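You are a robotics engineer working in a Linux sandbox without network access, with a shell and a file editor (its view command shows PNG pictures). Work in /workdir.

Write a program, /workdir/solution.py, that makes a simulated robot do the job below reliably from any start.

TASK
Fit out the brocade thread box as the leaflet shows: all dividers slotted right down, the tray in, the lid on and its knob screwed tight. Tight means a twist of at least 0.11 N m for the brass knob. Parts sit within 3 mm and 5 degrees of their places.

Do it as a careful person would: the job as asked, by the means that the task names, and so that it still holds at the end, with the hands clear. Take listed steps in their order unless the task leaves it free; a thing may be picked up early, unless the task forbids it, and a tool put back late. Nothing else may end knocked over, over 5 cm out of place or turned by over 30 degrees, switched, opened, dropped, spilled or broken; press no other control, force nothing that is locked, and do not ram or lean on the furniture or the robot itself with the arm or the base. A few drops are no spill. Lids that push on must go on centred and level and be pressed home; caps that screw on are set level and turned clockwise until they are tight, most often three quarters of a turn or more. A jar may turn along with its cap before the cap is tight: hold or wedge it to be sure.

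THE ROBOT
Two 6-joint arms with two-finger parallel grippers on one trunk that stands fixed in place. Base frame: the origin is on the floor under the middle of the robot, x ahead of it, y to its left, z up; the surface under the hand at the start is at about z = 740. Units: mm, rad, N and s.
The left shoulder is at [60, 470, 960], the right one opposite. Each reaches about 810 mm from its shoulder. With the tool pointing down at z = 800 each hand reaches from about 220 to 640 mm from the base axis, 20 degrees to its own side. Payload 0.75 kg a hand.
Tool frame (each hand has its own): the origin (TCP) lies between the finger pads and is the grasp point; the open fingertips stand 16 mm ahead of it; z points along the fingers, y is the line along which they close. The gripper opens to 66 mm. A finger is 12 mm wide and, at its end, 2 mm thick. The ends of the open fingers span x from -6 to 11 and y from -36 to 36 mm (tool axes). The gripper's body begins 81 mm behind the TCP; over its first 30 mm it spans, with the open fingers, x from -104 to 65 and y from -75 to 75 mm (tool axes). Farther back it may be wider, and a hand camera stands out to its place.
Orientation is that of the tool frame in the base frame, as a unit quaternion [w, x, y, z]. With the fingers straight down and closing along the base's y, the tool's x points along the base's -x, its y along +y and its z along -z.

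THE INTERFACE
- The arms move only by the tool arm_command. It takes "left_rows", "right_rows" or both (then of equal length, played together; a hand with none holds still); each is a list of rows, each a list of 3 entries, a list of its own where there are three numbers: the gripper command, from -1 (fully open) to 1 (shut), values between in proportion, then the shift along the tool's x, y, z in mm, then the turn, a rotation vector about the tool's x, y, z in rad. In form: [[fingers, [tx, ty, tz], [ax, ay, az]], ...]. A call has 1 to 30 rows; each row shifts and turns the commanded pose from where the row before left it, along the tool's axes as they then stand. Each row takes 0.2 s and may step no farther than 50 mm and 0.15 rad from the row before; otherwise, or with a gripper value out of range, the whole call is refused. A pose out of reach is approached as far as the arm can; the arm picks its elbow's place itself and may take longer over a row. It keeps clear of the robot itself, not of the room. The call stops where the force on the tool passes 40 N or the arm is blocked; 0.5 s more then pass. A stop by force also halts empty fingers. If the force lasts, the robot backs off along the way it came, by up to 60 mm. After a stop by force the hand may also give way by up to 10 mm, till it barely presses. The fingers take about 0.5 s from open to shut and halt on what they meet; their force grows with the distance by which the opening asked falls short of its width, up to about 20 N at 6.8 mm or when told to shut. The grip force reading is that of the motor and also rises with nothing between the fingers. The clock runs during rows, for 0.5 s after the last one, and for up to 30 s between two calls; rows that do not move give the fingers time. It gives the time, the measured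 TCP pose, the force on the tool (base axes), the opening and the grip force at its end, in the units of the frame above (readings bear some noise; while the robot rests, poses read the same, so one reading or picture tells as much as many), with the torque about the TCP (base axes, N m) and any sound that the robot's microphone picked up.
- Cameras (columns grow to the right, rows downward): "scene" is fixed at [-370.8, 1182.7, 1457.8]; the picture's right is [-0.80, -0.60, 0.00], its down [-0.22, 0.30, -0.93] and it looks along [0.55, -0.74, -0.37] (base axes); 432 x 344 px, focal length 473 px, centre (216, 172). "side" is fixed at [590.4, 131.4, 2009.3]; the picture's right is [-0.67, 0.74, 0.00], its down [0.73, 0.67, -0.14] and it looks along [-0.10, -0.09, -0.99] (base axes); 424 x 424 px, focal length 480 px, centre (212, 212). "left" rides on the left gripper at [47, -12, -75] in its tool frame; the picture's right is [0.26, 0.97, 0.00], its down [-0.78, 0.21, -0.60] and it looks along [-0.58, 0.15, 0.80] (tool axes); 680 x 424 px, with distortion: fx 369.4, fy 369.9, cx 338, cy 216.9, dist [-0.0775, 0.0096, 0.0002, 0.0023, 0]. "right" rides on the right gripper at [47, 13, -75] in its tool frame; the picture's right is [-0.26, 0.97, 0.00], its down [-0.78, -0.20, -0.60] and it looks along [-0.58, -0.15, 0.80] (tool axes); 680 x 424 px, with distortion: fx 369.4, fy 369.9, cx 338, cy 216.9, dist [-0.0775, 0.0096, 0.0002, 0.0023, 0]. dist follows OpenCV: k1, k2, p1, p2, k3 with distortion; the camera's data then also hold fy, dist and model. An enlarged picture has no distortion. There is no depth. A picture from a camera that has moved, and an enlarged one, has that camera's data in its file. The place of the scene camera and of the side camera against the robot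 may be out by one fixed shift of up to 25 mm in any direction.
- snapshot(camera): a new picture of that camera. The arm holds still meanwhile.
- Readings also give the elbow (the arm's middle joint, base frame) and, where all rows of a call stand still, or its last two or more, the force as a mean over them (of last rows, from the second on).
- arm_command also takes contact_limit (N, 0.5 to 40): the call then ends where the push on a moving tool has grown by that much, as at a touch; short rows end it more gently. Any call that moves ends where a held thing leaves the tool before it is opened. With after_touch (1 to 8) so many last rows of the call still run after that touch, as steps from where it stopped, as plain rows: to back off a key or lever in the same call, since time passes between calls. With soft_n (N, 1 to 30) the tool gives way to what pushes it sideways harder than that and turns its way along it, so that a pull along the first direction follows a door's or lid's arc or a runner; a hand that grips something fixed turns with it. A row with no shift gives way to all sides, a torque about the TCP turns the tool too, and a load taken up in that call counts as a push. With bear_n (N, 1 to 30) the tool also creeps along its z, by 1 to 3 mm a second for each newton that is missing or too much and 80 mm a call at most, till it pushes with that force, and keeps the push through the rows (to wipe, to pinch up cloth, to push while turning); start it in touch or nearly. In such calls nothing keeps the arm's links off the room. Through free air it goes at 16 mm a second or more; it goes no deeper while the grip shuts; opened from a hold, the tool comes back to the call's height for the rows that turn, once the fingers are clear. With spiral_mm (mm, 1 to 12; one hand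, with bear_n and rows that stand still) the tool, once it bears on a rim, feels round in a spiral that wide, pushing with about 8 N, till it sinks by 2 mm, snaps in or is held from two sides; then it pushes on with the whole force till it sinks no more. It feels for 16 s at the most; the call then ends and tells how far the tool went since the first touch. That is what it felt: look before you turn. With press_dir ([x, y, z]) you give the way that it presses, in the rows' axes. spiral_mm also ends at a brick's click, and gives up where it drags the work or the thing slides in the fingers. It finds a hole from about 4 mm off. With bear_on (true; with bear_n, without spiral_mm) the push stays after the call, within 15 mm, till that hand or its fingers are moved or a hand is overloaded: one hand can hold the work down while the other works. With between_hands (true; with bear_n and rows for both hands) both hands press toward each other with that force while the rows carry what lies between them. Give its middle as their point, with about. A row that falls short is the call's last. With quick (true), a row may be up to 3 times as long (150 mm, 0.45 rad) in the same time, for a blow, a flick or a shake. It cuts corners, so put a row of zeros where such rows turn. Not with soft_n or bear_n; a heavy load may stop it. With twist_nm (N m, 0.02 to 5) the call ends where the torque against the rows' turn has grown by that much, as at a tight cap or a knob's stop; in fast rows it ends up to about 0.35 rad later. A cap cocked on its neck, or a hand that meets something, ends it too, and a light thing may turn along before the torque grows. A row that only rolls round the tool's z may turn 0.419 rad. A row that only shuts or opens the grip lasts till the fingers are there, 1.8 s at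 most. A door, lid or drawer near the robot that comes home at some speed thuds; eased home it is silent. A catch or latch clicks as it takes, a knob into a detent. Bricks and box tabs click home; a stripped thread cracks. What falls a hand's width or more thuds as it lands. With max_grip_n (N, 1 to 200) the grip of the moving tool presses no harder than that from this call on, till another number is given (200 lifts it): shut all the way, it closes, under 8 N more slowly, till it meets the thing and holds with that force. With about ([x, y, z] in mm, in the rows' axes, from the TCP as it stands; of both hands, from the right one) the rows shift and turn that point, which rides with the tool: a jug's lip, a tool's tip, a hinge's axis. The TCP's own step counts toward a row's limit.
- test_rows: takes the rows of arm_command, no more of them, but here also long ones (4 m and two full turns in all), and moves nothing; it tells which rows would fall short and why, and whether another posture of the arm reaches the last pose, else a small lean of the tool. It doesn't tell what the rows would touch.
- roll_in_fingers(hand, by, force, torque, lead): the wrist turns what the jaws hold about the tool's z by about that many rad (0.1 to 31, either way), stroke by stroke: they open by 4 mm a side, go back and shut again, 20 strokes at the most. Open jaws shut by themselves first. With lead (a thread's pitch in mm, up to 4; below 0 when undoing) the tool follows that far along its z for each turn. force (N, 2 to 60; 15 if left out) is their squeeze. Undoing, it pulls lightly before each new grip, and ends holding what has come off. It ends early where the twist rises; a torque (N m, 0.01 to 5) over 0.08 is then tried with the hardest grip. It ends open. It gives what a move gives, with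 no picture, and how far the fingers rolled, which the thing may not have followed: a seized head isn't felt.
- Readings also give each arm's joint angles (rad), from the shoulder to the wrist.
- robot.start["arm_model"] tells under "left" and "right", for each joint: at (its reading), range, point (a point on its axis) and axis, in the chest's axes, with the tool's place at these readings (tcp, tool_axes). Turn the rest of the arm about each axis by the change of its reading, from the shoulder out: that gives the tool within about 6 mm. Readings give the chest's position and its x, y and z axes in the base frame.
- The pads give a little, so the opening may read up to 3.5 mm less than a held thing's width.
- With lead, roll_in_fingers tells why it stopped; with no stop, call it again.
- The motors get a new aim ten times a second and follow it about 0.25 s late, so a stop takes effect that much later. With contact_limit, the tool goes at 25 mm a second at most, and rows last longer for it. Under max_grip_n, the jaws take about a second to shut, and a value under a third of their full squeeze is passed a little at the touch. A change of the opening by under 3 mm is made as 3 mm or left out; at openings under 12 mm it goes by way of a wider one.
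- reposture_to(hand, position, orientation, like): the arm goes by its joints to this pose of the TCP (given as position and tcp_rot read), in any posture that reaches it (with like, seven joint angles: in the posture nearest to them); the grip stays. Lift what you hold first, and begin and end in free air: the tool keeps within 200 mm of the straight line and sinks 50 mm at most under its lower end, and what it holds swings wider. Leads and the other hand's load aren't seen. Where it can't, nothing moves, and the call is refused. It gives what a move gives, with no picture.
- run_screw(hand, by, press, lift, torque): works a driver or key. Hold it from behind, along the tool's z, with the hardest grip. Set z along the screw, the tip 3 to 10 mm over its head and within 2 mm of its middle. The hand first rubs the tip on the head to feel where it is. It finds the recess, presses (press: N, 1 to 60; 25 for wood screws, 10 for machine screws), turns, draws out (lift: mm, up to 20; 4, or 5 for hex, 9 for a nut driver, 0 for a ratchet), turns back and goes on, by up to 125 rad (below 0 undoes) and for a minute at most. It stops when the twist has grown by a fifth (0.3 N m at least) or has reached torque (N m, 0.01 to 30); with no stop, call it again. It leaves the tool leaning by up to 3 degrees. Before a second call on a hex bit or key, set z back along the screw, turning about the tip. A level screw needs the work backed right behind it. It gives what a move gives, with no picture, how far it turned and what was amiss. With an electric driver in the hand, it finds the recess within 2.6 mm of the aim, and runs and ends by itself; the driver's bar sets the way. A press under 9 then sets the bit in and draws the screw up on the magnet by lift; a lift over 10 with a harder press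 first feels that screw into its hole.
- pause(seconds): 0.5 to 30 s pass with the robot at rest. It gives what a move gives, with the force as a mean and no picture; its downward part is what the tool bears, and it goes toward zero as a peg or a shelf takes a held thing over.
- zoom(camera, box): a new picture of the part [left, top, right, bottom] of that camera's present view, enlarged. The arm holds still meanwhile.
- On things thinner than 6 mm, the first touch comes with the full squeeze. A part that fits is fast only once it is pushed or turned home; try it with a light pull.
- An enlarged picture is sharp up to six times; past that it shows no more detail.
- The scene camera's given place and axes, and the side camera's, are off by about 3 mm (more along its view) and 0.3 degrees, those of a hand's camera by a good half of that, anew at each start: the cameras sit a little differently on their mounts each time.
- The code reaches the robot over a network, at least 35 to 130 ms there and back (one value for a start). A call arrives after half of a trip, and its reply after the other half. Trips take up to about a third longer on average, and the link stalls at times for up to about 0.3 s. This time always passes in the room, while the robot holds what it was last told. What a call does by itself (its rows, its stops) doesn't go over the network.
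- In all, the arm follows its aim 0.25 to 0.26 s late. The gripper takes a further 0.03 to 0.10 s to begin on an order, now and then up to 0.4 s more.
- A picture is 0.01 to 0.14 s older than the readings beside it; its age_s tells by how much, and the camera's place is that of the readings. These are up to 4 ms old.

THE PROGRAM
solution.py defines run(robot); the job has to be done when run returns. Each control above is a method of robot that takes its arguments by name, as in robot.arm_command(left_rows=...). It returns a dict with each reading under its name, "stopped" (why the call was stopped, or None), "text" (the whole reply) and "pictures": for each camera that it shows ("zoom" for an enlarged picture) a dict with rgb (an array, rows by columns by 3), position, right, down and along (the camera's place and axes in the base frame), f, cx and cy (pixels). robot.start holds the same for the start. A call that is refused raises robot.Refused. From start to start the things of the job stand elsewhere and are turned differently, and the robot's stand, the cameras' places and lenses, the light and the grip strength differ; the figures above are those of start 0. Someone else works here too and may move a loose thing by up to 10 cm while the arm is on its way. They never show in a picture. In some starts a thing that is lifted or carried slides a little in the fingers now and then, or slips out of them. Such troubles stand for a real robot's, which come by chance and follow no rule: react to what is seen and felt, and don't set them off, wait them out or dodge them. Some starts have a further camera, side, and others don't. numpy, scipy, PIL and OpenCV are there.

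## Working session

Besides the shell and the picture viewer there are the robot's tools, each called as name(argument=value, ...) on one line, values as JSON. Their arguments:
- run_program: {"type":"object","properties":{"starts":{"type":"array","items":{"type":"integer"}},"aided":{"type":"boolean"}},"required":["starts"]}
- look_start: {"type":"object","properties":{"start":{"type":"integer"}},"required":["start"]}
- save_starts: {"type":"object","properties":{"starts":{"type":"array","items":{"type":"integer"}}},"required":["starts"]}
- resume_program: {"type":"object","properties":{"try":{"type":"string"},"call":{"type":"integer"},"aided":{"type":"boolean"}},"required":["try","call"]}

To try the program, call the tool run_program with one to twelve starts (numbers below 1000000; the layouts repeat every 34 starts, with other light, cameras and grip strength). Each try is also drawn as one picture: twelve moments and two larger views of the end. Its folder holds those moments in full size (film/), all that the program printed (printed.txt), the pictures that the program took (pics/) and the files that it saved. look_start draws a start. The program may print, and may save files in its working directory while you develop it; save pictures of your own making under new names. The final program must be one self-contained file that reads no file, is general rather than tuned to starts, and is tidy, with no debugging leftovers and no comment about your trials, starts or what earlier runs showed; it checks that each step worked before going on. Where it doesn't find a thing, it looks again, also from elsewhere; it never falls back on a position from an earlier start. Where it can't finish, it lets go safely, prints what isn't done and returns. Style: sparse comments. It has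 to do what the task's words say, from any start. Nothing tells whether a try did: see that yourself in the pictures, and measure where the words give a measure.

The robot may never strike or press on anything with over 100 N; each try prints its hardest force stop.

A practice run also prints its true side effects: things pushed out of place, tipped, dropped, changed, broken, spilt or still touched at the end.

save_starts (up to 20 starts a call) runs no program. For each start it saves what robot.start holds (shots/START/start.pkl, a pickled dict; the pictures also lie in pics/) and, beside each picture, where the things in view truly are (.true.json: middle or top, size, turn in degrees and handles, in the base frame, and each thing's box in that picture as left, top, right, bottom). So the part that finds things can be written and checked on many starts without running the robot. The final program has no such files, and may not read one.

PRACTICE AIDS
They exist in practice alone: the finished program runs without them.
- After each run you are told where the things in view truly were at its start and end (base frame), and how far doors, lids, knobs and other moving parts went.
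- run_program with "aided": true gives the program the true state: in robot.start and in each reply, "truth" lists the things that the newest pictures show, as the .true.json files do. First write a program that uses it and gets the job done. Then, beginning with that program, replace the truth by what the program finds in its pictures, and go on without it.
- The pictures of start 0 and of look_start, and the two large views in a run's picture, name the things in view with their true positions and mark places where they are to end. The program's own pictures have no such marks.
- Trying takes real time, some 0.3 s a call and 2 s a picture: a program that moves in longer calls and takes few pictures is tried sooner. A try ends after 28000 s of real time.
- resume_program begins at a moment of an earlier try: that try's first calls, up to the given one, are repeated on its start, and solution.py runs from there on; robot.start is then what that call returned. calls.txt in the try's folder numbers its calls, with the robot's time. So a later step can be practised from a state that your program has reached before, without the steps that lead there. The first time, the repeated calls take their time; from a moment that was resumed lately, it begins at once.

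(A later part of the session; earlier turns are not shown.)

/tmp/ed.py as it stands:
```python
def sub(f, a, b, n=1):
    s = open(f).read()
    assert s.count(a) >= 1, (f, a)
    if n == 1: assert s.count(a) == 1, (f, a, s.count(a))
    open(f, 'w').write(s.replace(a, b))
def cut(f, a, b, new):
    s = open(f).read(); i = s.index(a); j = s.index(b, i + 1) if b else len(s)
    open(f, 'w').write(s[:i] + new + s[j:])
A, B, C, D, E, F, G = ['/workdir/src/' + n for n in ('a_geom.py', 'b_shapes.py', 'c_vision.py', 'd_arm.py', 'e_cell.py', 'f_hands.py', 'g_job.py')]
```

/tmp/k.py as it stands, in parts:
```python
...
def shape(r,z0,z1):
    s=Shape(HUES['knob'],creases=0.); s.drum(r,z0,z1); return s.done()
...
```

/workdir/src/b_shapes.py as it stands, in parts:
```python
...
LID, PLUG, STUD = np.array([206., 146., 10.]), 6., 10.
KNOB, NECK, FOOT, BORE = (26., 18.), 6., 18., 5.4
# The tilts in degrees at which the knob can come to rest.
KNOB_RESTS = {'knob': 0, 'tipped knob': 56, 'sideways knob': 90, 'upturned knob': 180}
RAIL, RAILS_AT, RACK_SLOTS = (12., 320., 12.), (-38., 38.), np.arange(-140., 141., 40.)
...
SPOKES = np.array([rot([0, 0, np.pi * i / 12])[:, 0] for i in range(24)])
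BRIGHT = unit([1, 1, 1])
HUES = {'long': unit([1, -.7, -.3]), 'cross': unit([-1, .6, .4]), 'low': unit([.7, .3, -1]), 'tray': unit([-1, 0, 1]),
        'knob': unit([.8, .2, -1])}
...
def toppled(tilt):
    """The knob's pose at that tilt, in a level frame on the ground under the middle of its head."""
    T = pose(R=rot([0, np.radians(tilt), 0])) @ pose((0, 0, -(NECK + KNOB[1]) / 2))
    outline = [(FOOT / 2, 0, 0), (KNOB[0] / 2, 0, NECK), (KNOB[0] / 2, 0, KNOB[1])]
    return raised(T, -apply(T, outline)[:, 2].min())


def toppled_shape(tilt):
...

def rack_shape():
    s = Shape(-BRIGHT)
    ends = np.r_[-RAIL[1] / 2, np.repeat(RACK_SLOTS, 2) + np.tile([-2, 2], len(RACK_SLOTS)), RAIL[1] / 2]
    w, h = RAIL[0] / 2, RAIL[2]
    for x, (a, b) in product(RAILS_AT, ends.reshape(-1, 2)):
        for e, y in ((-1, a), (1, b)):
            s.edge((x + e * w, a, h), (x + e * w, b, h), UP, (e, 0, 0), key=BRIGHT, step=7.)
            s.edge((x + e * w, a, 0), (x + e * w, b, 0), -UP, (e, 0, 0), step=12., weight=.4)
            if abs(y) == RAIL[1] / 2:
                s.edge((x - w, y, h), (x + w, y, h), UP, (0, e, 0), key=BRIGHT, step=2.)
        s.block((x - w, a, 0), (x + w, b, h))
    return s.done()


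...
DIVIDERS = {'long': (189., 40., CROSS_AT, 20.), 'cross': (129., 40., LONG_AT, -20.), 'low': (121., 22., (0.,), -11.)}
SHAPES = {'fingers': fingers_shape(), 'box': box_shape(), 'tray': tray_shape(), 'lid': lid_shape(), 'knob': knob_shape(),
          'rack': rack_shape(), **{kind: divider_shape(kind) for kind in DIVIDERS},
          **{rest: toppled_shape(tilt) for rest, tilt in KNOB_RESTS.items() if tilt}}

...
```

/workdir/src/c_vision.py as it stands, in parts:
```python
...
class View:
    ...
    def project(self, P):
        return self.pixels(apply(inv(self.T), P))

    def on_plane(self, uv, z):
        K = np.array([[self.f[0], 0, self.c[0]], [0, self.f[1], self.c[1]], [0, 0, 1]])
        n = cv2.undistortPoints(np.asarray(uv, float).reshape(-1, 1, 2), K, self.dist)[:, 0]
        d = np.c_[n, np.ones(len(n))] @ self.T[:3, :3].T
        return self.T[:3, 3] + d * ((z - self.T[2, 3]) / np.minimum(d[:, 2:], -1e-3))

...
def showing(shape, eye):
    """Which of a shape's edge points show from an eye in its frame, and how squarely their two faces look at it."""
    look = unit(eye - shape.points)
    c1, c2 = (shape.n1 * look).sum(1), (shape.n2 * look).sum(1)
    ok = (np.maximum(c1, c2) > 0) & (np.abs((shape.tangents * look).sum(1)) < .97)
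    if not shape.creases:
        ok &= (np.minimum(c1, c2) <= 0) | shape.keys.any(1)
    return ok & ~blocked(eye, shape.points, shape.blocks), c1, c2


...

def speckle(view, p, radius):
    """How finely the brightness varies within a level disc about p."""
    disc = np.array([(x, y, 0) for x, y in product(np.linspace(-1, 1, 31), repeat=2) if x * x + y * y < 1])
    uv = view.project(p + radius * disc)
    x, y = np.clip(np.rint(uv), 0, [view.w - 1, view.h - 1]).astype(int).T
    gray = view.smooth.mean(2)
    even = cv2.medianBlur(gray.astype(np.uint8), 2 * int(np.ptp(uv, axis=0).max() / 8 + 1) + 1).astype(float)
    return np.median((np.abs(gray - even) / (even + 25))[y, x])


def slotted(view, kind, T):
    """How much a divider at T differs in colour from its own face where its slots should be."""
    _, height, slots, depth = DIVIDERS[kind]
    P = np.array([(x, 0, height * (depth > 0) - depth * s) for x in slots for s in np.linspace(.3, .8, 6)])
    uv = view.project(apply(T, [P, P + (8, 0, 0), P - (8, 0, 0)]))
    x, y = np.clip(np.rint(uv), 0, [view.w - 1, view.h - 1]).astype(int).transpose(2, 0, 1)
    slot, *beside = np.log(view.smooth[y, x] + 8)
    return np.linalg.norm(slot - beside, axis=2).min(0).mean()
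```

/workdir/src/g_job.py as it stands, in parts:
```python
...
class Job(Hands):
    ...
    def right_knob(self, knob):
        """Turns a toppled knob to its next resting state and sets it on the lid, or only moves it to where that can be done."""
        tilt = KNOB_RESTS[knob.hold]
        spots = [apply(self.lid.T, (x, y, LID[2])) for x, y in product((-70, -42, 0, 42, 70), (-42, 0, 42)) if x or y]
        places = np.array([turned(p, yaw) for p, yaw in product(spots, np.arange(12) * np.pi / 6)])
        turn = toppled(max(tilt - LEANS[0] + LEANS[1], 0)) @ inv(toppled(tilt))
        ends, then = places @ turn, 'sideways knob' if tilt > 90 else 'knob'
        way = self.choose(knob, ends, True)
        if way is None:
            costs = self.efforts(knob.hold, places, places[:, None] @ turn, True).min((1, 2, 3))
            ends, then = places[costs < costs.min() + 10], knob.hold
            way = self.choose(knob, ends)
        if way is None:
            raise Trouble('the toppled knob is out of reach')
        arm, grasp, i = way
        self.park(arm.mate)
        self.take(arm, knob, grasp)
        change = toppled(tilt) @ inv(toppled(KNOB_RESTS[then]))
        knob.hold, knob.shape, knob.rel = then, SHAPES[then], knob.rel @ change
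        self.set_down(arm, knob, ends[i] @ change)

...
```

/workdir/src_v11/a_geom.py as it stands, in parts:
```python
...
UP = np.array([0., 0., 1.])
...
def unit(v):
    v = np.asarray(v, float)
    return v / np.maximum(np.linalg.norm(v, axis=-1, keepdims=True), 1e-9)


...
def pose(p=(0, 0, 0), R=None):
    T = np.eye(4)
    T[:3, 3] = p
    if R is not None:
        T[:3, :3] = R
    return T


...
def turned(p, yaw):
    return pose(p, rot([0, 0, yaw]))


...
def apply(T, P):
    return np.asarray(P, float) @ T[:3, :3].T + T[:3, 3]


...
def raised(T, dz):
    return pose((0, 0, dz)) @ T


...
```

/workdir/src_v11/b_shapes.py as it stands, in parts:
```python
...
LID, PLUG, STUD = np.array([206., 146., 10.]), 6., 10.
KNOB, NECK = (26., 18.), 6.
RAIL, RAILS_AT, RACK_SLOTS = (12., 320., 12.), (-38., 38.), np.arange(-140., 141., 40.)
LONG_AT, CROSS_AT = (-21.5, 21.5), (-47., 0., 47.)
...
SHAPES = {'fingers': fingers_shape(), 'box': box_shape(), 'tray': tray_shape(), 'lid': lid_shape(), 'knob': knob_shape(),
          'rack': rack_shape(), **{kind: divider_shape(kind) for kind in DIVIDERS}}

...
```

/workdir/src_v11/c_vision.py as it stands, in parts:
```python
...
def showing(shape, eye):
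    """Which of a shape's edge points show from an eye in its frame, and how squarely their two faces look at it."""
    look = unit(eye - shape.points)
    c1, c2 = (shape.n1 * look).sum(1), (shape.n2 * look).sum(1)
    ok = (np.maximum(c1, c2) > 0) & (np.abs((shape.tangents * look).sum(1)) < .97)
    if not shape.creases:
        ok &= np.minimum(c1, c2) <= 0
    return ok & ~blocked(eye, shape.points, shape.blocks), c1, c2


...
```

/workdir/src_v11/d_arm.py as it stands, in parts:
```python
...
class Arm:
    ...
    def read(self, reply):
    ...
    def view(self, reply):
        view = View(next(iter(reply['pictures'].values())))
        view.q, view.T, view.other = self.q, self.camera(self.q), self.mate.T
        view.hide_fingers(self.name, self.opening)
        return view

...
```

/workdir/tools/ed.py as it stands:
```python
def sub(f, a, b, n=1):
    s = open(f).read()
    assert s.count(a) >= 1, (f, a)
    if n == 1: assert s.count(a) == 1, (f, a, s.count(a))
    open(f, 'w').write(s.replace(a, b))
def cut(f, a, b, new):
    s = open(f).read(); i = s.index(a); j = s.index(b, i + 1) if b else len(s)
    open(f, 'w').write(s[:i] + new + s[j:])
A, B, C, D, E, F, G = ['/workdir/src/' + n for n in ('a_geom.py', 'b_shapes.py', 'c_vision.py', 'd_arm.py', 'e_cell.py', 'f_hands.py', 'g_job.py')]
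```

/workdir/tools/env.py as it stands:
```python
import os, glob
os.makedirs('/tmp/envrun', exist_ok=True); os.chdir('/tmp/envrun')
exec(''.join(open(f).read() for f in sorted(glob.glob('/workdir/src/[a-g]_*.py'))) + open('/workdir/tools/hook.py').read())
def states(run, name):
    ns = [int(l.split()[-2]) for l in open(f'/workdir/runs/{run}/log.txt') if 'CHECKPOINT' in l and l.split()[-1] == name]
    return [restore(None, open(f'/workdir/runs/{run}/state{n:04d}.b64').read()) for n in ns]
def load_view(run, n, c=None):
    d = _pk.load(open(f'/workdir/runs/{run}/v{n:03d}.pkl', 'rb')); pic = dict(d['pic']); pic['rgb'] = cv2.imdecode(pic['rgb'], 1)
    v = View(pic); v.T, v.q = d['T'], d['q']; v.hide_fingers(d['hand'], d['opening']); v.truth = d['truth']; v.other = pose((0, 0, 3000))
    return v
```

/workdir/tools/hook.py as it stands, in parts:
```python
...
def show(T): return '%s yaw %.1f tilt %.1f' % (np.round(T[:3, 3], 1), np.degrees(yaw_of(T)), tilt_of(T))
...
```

```bash
cd /workdir && python3 - <<'E'
import sys; sys.path.insert(0, 'tools')
from ed import *
sub(B, '''KNOB, NECK, FOOT, BORE = (26., 18.), 6., 18., 5.4
''', '''KNOB, NECK = (26., 18.), 6.
''')
sub(B, "'tipped knob': 56", "'tipped knob': 48")
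sub(B, '''BRIGHT = unit([1, 1, 1])
''', '''# The knob's neck and head, each a stack of rings.
KNOB_BODY = [np.vstack([r * SPOKES + z * UP for r, z in rings])
             for rings in (((8.1, 0), (8.1, 4)), ((8.1, 4), (13, 5.8), (13, 16.2), (7, 17.5), (0, 18)))]
BRIGHT = unit([1, 1, 1])
''')
cut(B, '''    outline = [(FOOT / 2, 0, 0)''', '''def rack_shape''', '''    return raised(T, -apply(T, np.vstack(KNOB_BODY))[:, 2].min())


''')
sub(B, '''for kind in DIVIDERS},
          **{rest: toppled_shape(tilt) for rest, tilt in KNOB_RESTS.items() if tilt}}''', '''for kind in DIVIDERS}}''')
sub(C, '''        ok &= (np.minimum(c1, c2) <= 0) | shape.keys.any(1)
''', '''        ok &= np.minimum(c1, c2) <= 0
''')
sub(G, '''        knob.hold, knob.shape, knob.rel = then, SHAPES[then], knob.rel @ change
''', '''        knob.hold, knob.rel = then, knob.rel @ change
''')
cut(C, 'def speckle(', 'def slotted(', '''def yellowness(view):
    """Over 1.3 on brass, but for its glints, and under 1 on the brocade and the wood."""
    log = np.log(view.smooth + 4)
    return (log[..., :2].mean(2) - log[..., 2]) * (view.hidden == 0)


def brass_patch(view, p):
    """The largest patch of brass in a close view of the point p, with its glints filled in."""
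    n = int(6 * view.f[0] / np.linalg.norm(view.T[:3, 3] - p))
    mask = cv2.medianBlur(np.uint8(yellowness(view) > 1.1), 5)
    mask = cv2.morphologyEx(mask, cv2.MORPH_CLOSE, cv2.getStructuringElement(cv2.MORPH_ELLIPSE, (n | 1, n | 1)))
    outlines = sorted(cv2.findContours(mask, cv2.RETR_EXTERNAL, cv2.CHAIN_APPROX_NONE)[0], key=cv2.contourArea)
    return cv2.drawContours(np.zeros_like(mask), outlines[-1:], -1, 1, -1)


def cover(view, patch, T, tilt):
    """How well a knob at that tilt covers a patch once its level frame T is moved onto it, and that frame."""
    def figure():
        mask = np.zeros_like(patch)
        for piece in KNOB_BODY:
            cv2.fillConvexPoly(mask, cv2.convexHull(np.int32(view.project(apply(T @ toppled(tilt), piece)).round())), 1)
        return mask
    for _ in range(2):
        moments = [cv2.moments(mask, True) for mask in (figure(), patch)]
        if not all(m['m00'] for m in moments):
            return 0., T
        a, b = view.on_plane([(m['m10'] / m['m00'], m['m01'] / m['m00']) for m in moments], T[2, 3] + KNOB[1] / 2)
        T = pose(b - a) @ T
    mask = figure()
    return (mask & patch).sum() / (mask | patch).sum(), T


def bore(view, p):
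    """How much darker than all around it the darkest hole near p is, as the logarithm of their ratio."""
    spots = p + np.array([(x, y, 0) for x, y in product(range(-4, 5), repeat=2)])
    uv = view.project(spots[:, None, None] + np.array([1.5 * SPOKES, 5.2 * SPOKES]))
    x, y = np.clip(np.rint(uv), 0, [view.w - 1, view.h - 1]).astype(int).transpose(3, 2, 1, 0)
    hole, around = np.log(view.smooth[y, x, 0] + 8).transpose(1, 0, 2)
    return (around.min(0) - hole.max(0)).max()


''')
E
cat > /tmp/cv.py <<'E'
exec(open('/workdir/tools/env.py').read())
import re, time
items = [('073_start169', n, None) for n in (93, 94, 95, 97, 98, 99, 100, 102, 103, 104)]
for f in sorted(glob.glob('/workdir/runs/065*/log.txt'))[:6]:
    run = f.split('/')[-2]; L = open(f).read()
    tail = L[re.search(r'CHECKPOINT \d+ knob', L).start():]
    items.append((run, int(re.search(r'fit v(\d+) knob', tail).group(1)), None))
ims = []
for run, n, _ in items:
    v = load_view(run, n); t = [a for a in v.truth if a['name'] == 'brass knob'][0]
    p = np.r_[np.array(t['centre'][:2]) - [3, 2], 827 if t['centre'][2] > 800 else 745]
    t0 = time.time(); patch = brass_patch(v, p); out = {}
    for rest, tilt in KNOB_RESTS.items():
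        out[rest] = max((cover(v, patch, turned(p, yaw), tilt) for yaw in (np.arange(36) * np.pi / 18 if tilt % 180 else [0])), key=lambda o: o[0])
    best = max(out, key=lambda k: out[k][0]); T = out[best][1]
    print(run, n, t['tilt'], t['yaw'], t['centre'], [round(float(o[0]), 2) for o in out.values()], show(T), 'bore %.2f' % bore(v, out['upturned knob'][1][:3, 3] + 18 * UP), '%.1fs' % (time.time() - t0))
    im = v.rgb[:, :, ::-1].astype(np.uint8).copy()
    cv2.drawContours(im, cv2.findContours(patch, cv2.RETR_EXTERNAL, cv2.CHAIN_APPROX_NONE)[0], -1, (255, 0, 0), 2)
    for piece in KNOB_BODY: cv2.polylines(im, [cv2.convexHull(np.int32(v.project(apply(T @ toppled(KNOB_RESTS[best]), piece))))], True, (0, 255, 0), 1)
    ims.append(cv2.resize(im, (340, 212), interpolation=cv2.INTER_AREA))
while len(ims) % 4: ims.append(ims[0] * 0)
cv2.imwrite('/tmp/m.png', np.vstack([np.hstack(ims[i:i + 4]) for i in range(0, len(ims), 4)]))
E
python3 /tmp/cv.py
```

```text
073_start169 93 180 -89.0 [346.0, -24.0, 838.0] [0.87, 0.88, 0.92, 0.89] [339.9 -23.  827. ] yaw 120.0 tilt 0.0 bore 1.70 0.2s
073_start169 94 180 -89.0 [346.0, -24.0, 838.0] [0.84, 0.87, 0.91, 0.86] [337.5 -29.1 827. ] yaw -160.0 tilt 0.0 bore 0.77 0.2s
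073_start169 95 180 -89.0 [346.0, -24.0, 838.0] [0.81, 0.84, 0.85, 0.83] [339.7 -34.  827. ] yaw -90.0 tilt 0.0 bore 1.23 0.2s
073_start169 97 180 -89.0 [346.0, -24.0, 838.0] [0.96, 0.95, 0.92, 0.98] [341.  -27.5 827. ] yaw 0.0 tilt 0.0 bore 0.89 0.2s
073_start169 98 180 -89.0 [346.0, -24.0, 838.0] [0.92, 0.92, 0.81, 0.97] [340.7 -27.6 827. ] yaw 0.0 tilt 0.0 bore 0.23 0.2s
073_start169 99 90 122.0 [328.0, 100.0, 842.0] [0.77, 0.81, 0.95, 0.79] [326.7  98.1 827. ] yaw 30.0 tilt 0.0 bore -0.67 0.2s
073_start169 100 90 122.0 [328.0, 100.0, 842.0] [0.86, 0.93, 0.97, 0.89] [326.6  97.4 827. ] yaw 30.0 tilt 0.0 bore -0.19 0.2s
073_start169 102 90 122.0 [328.0, 100.0, 842.0] [0.77, 0.8, 0.78, 0.75] [325.7  98.1 827. ] yaw -120.0 tilt 0.0 bore -0.35 0.2s
073_start169 103 90 122.0 [328.0, 100.0, 842.0] [0.7, 0.74, 0.95, 0.72] [327.2  98.  827. ] yaw 30.0 tilt 0.0 bore -0.63 0.2s
073_start169 104 90 122.0 [328.0, 100.0, 842.0] [0.76, 0.81, 0.95, 0.77] [325.8  98.3 827. ] yaw 30.0 tilt 0.0 bore -1.06 0.2s
065_start164 93 0 -48.0 [334.0, 221.0, 755.0] [0.96, 0.95, 0.91, 0.94] [337.  217.6 745. ] yaw 0.0 tilt 0.0 bore -0.14 0.4s
065_start165 109 0 3.0 [331.0, -206.0, 755.0] [0.97, 0.95, 0.91, 0.95] [ 326. -207.  745.] yaw 0.0 tilt 0.0 bore -0.11 0.2s
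065_start166 93 0 96.0 [312.0, -147.0, 755.0] [0.98, 0.96, 0.92, 0.95] [ 317.8 -149.8  745. ] yaw 0.0 tilt 0.0 bore -0.26 0.2s
065_start167 95 0 87.0 [346.0, -135.0, 755.0] [0.97, 0.96, 0.92, 0.96] [ 348.7 -135.3  745. ] yaw 0.0 tilt 0.0 bore -0.26 0.2s
065_start168 94 0 140.0 [378.0, 224.0, 755.0] [0.97, 0.96, 0.92, 0.96] [370.4 223.7 745. ] yaw 0.0 tilt 0.0 bore -0.11 0.2s
065_start169 93 0 18.0 [303.0, -142.0, 755.0] [0.97, 0.96, 0.91, 0.96] [ 296.5 -146.2  745. ] yaw 0.0 tilt 0.0 bore -0.22 0.2s
```

View /tmp/m.png

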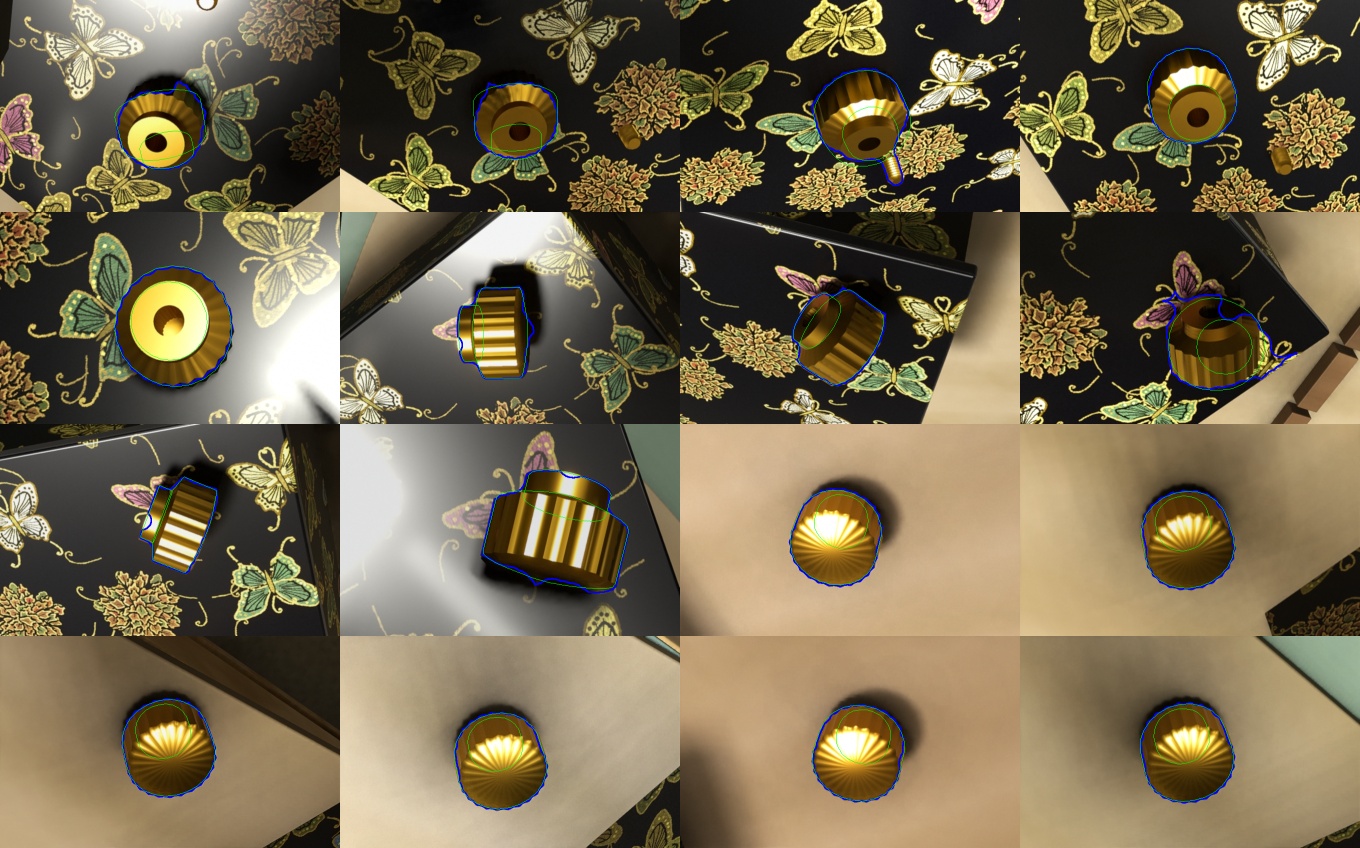

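```bash
cd /workdir && python3 - <<'E'
import sys; sys.path.insert(0, 'tools')
from ed import *
cut(C, 'def brass_patch(', 'def cover(', '''def brass_patch(view, p):
    """The largest patch of brass in a close view of the point p, with its glints filled in and thin parts taken off."""
    n = int(7 * view.f[0] / np.linalg.norm(view.T[:3, 3] - p)) | 1
    disc = cv2.getStructuringElement(cv2.MORPH_ELLIPSE, (n, n))
    mask = cv2.medianBlur(np.uint8(yellowness(view) > np.interp(view.smooth[..., 0], (15, 45), (.65, 1.15))), 7)
    outlines = cv2.findContours(cv2.morphologyEx(mask, cv2.MORPH_CLOSE, disc), cv2.RETR_EXTERNAL, cv2.CHAIN_APPROX_NONE)[0]
    mask = cv2.drawContours(np.zeros_like(mask), sorted(outlines, key=cv2.contourArea)[-1:], -1, 1, -1)
    return cv2.morphologyEx(mask, cv2.MORPH_OPEN, disc)


''')
E
python3 /tmp/cv.py | cut -c1-150
```

```text
073_start169 93 180 -89.0 [346.0, -24.0, 838.0] [0.93, 0.94, 0.9, 0.94] [341.1 -27.6 827. ] yaw 0.0 tilt 0.0 bore 1.71 0.2s
073_start169 94 180 -89.0 [346.0, -24.0, 838.0] [0.88, 0.9, 0.92, 0.9] [337.3 -30.  827. ] yaw -140.0 tilt 0.0 bore 0.77 0.2s
073_start169 95 180 -89.0 [346.0, -24.0, 838.0] [0.89, 0.93, 0.93, 0.93] [340.8 -35.6 827. ] yaw -30.0 tilt 0.0 bore 1.23 0.2s
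073_start169 97 180 -89.0 [346.0, -24.0, 838.0] [0.98, 0.96, 0.92, 0.99] [340.9 -27.7 827. ] yaw 0.0 tilt 0.0 bore 0.90 0.2s
073_start169 98 180 -89.0 [346.0, -24.0, 838.0] [0.93, 0.93, 0.8, 0.98] [340.5 -27.5 827. ] yaw 0.0 tilt 0.0 bore 0.18 0.2s
073_start169 99 90 122.0 [328.0, 100.0, 842.0] [0.82, 0.85, 0.85, 0.84] [327.2  99.5 827. ] yaw 30.0 tilt 0.0 bore -0.69 0.2s
073_start169 100 90 122.0 [328.0, 100.0, 842.0] [0.77, 0.84, 0.85, 0.78] [324.4  99.3 827. ] yaw 30.0 tilt 0.0 bore -0.27 0.2s
073_start169 102 90 122.0 [328.0, 100.0, 842.0] [0.86, 0.87, 0.86, 0.83] [325.2  97.8 827. ] yaw -110.0 tilt 0.0 bore -0.25 0.2s
073_start169 103 90 122.0 [328.0, 100.0, 842.0] [0.7, 0.75, 0.93, 0.71] [326.9  98.4 827. ] yaw 30.0 tilt 0.0 bore -0.61 0.2s
073_start169 104 90 122.0 [328.0, 100.0, 842.0] [0.79, 0.84, 0.96, 0.81] [326.2  98.4 827. ] yaw 30.0 tilt 0.0 bore -1.04 0.3s
065_start164 93 0 -48.0 [334.0, 221.0, 755.0] [0.96, 0.95, 0.91, 0.95] [337.  217.7 745. ] yaw 0.0 tilt 0.0 bore -0.15 0.2s
065_start165 109 0 3.0 [331.0, -206.0, 755.0] [0.96, 0.95, 0.9, 0.95] [ 325.9 -207.1  745. ] yaw 0.0 tilt 0.0 bore -0.13 0.2s
065_start166 93 0 96.0 [312.0, -147.0, 755.0] [0.97, 0.96, 0.92, 0.95] [ 317.8 -149.9  745. ] yaw 0.0 tilt 0.0 bore -0.26 0.2s
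065_start167 95 0 87.0 [346.0, -135.0, 755.0] [0.96, 0.95, 0.92, 0.95] [ 348.6 -135.2  745. ] yaw 0.0 tilt 0.0 bore -0.26 0.2s
065_start168 94 0 140.0 [378.0, 224.0, 755.0] [0.96, 0.95, 0.91, 0.96] [370.4 223.7 745. ] yaw 0.0 tilt 0.0 bore -0.12 0.2s
065_start169 93 0 18.0 [303.0, -142.0, 755.0] [0.97, 0.95, 0.91, 0.95] [ 296.5 -146.3  745. ] yaw 0.0 tilt 0.0 bore -0.20 0.2s
```

View /tmp/m.png

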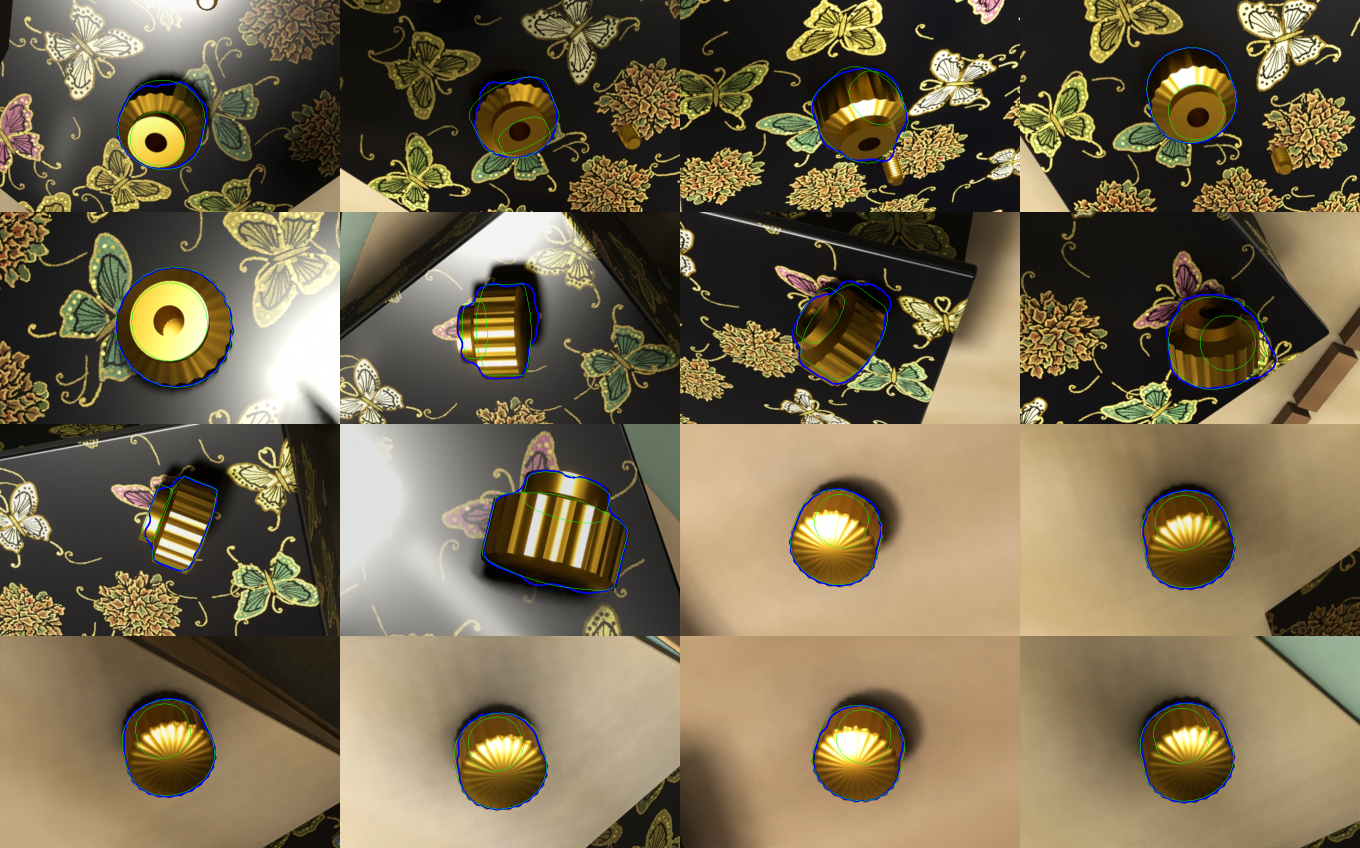

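```bash
cd /workdir && cat > /tmp/sv.py <<'E'
exec(open('/workdir/tools/env.py').read())
import re
def spots(v, s=2.5):
    y = yellowness(v); y = cv2.GaussianBlur(np.clip(y, .6, 1.7).astype(np.float32), (0, 0), s)
    top = (y == cv2.dilate(y, np.ones((25, 25), np.uint8))) & (y > .75)
    r, c = np.nonzero(top); o = np.argsort(-y[r, c])
    return np.c_[c, r][o], y[r, c][o]
seen = set()
for f in sorted(glob.glob('/workdir/runs/0[3-6]*/log.txt')):
    run = f.split('/')[-2]; st = int(run.split('start')[1])
    if st in seen or not os.path.exists(f[:-7] + 'v006.pkl') or not os.path.exists(f[:-7] + 'v001.pkl'): continue
    try: vs = [load_view(run, n) for n in range(1, 7)]
    except Exception as e: continue
    if not vs[0].truth: continue
    seen.add(st)
    ts = [a for v in vs for a in v.truth or [] if a['name'] == 'brass knob']
    if not ts: print(run, 'no truth'); continue
    p = np.array(ts[0]['centre']); out = []
    for v in vs:
        uv, y = spots(v); P = v.on_plane(uv, 755) if len(uv) else np.zeros((0, 3))
        ok = (P[:, 0] > 200) & (P[:, 0] < 760) & (np.abs(P[:, 1]) < 450); P, y = P[ok], y[ok]
        hit = np.linalg.norm((P - p)[:, :2], axis=1) < 50
        out.append('%4.2f/%4.2f' % (y[hit].max() if hit.any() else 0, y[~hit].max() if (~hit).any() else 0))
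    print(run[4:].ljust(10), *out)
E
python3 /tmp/sv.py
```

```text
start34    0.00/1.11 1.41/0.92 1.47/0.85 1.40/0.92 0.00/0.96 1.44/0.89
start36    1.56/0.88 1.44/0.82 1.50/0.96 1.31/1.06 1.18/1.05 1.31/1.07
start41    0.00/0.93 1.20/0.00 0.00/0.78 0.00/0.86 0.00/0.85 0.00/0.79
start47    1.52/0.96 1.42/0.75 1.48/0.89 1.45/1.12 1.39/1.11 1.45/1.11
start51    1.59/0.88 1.49/0.93 1.54/0.94 1.40/0.93 1.34/1.01 1.42/0.92
start53    0.00/0.93 1.39/0.00 1.45/0.80 1.27/0.82 0.00/0.86 0.00/1.36
start63    0.00/1.11 1.58/1.15 1.54/1.09 1.46/1.13 0.00/1.11 0.00/0.99
start102   1.38/1.00 0.96/1.02 1.26/0.98 1.52/1.02 1.49/0.94 0.00/1.11
start103   1.20/0.92 1.12/0.99 1.25/0.90 0.00/0.90 1.31/0.78 1.46/0.85
start104   1.45/1.20 0.00/1.35 1.40/1.08 0.99/0.94 1.42/0.91 1.48/0.85
start109   0.00/0.89 0.00/0.97 1.40/0.88 1.54/0.92 1.45/0.86 0.00/1.02
start116   0.00/1.05 0.00/0.99 1.14/0.93 0.00/0.87 1.28/0.87 1.48/0.94
start131   0.00/0.98 0.00/1.13 0.00/1.04 1.45/1.01 1.44/0.83 0.00/1.17
start140   1.35/0.99 0.00/1.02 1.23/0.96 1.56/1.03 1.48/0.86 0.00/1.04
start141   0.00/1.09 1.19/1.11 1.35/1.03 0.00/0.87 1.37/0.88 1.51/0.90
start142   0.00/1.31 1.19/0.95 1.21/0.89 1.55/0.93 1.51/0.82 1.54/1.00
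start143   0.00/0.80 0.00/0.84 1.27/0.80 1.47/0.90 1.43/0.86 0.00/0.98
start144   1.29/0.89 1.09/0.93 1.22/0.88 1.41/0.97 1.45/0.82 1.52/1.03
start145   1.41/1.34 0.00/0.84 1.35/0.85 1.41/0.82 1.29/0.00 0.00/0.88
start146   1.43/0.95 0.97/1.06 1.35/0.94 1.48/0.88 1.39/0.79 0.00/1.06
start147   1.36/1.00 1.24/0.99 1.21/0.93 1.47/0.91 1.22/0.79 1.40/0.90
start148   1.45/0.98 1.34/1.11 1.38/0.92 1.51/0.93 1.45/0.94 1.40/0.90
start149   0.00/1.02 1.16/1.08 1.17/1.01 0.00/0.85 1.45/0.82 1.52/0.83
start150   0.00/1.14 0.00/1.16 1.27/1.10 0.00/0.88 1.31/0.93 1.51/0.99
start151   0.00/1.13 0.00/1.27 1.35/1.11 0.00/0.89 1.50/1.03 1.60/0.97
start152   1.36/1.04 1.30/1.04 1.33/1.03 0.00/0.94 1.43/0.81 1.52/1.02
start153   1.31/1.00 1.17/1.04 1.17/0.94 1.49/0.95 1.41/0.96 1.47/0.83
start154   0.00/1.36 1.18/1.09 1.30/0.96 1.42/0.92 1.31/0.00 1.41/0.93
start155   1.35/1.33 0.00/1.24 1.29/0.94 1.53/0.88 1.44/0.00 1.49/0.94
start156   1.09/0.88 1.06/0.94 1.12/0.88 1.18/0.89 1.41/0.90 1.50/0.82
start157   1.36/1.03 1.19/1.04 0.00/1.01 1.25/0.83 1.47/0.79 1.54/0.96
start158   1.34/1.09 0.00/1.21 1.35/1.05 1.21/0.89 1.51/0.86 1.58/0.96
start159   0.00/1.42 0.00/0.91 1.33/0.87 1.53/0.90 1.48/0.81 0.00/1.07
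start160   1.33/1.31 0.86/0.95 1.26/0.91 1.53/0.90 1.49/0.77 1.38/0.99
start161   0.00/0.99 1.10/1.05 1.19/1.01 0.00/0.89 1.36/0.86 1.48/0.83
start162   1.32/1.06 1.19/1.07 1.17/0.97 0.00/0.92 1.41/0.77 1.43/0.94
start163   0.00/0.97 0.00/1.00 1.35/0.95 1.57/0.91 1.51/0.81 0.00/1.09
start164   0.00/0.92 0.00/0.98 0.00/0.92 1.49/0.98 0.00/0.95 1.21/1.00
start165   0.00/0.92 0.00/1.07 0.00/1.06 1.45/0.97 1.44/0.84 0.00/1.12
start166   1.63/0.95 0.00/0.99 1.40/0.92 1.59/0.99 1.55/0.85 0.00/1.07
start167   1.29/0.77 0.00/0.81 1.21/0.79 1.39/0.81 1.32/0.00 0.00/0.89
start168   0.00/1.06 0.00/1.09 1.21/0.99 0.00/0.82 0.00/1.43 1.52/0.89
start169   1.34/1.47 0.00/0.92 1.31/0.88 1.50/0.89 1.42/0.77 0.00/0.97
start170   1.38/0.89 0.95/0.93 1.30/0.87 1.47/0.91 1.41/0.85 0.00/1.00
start171   1.19/1.10 1.04/1.14 1.20/1.07 1.14/1.04 1.51/0.93 1.62/0.98
start172   1.19/1.04 1.12/1.04 1.14/0.95 0.84/0.84 1.30/0.85 1.38/0.77
start173   1.37/0.95 0.97/0.97 1.27/0.90 0.00/1.48 0.00/1.40 1.40/1.00
start174   1.40/0.97 0.00/1.02 1.36/0.95 1.46/0.87 1.34/0.76 0.00/0.94
start175   0.00/0.92 1.06/0.98 1.17/0.87 0.00/0.78 1.31/0.00 1.43/0.81
```

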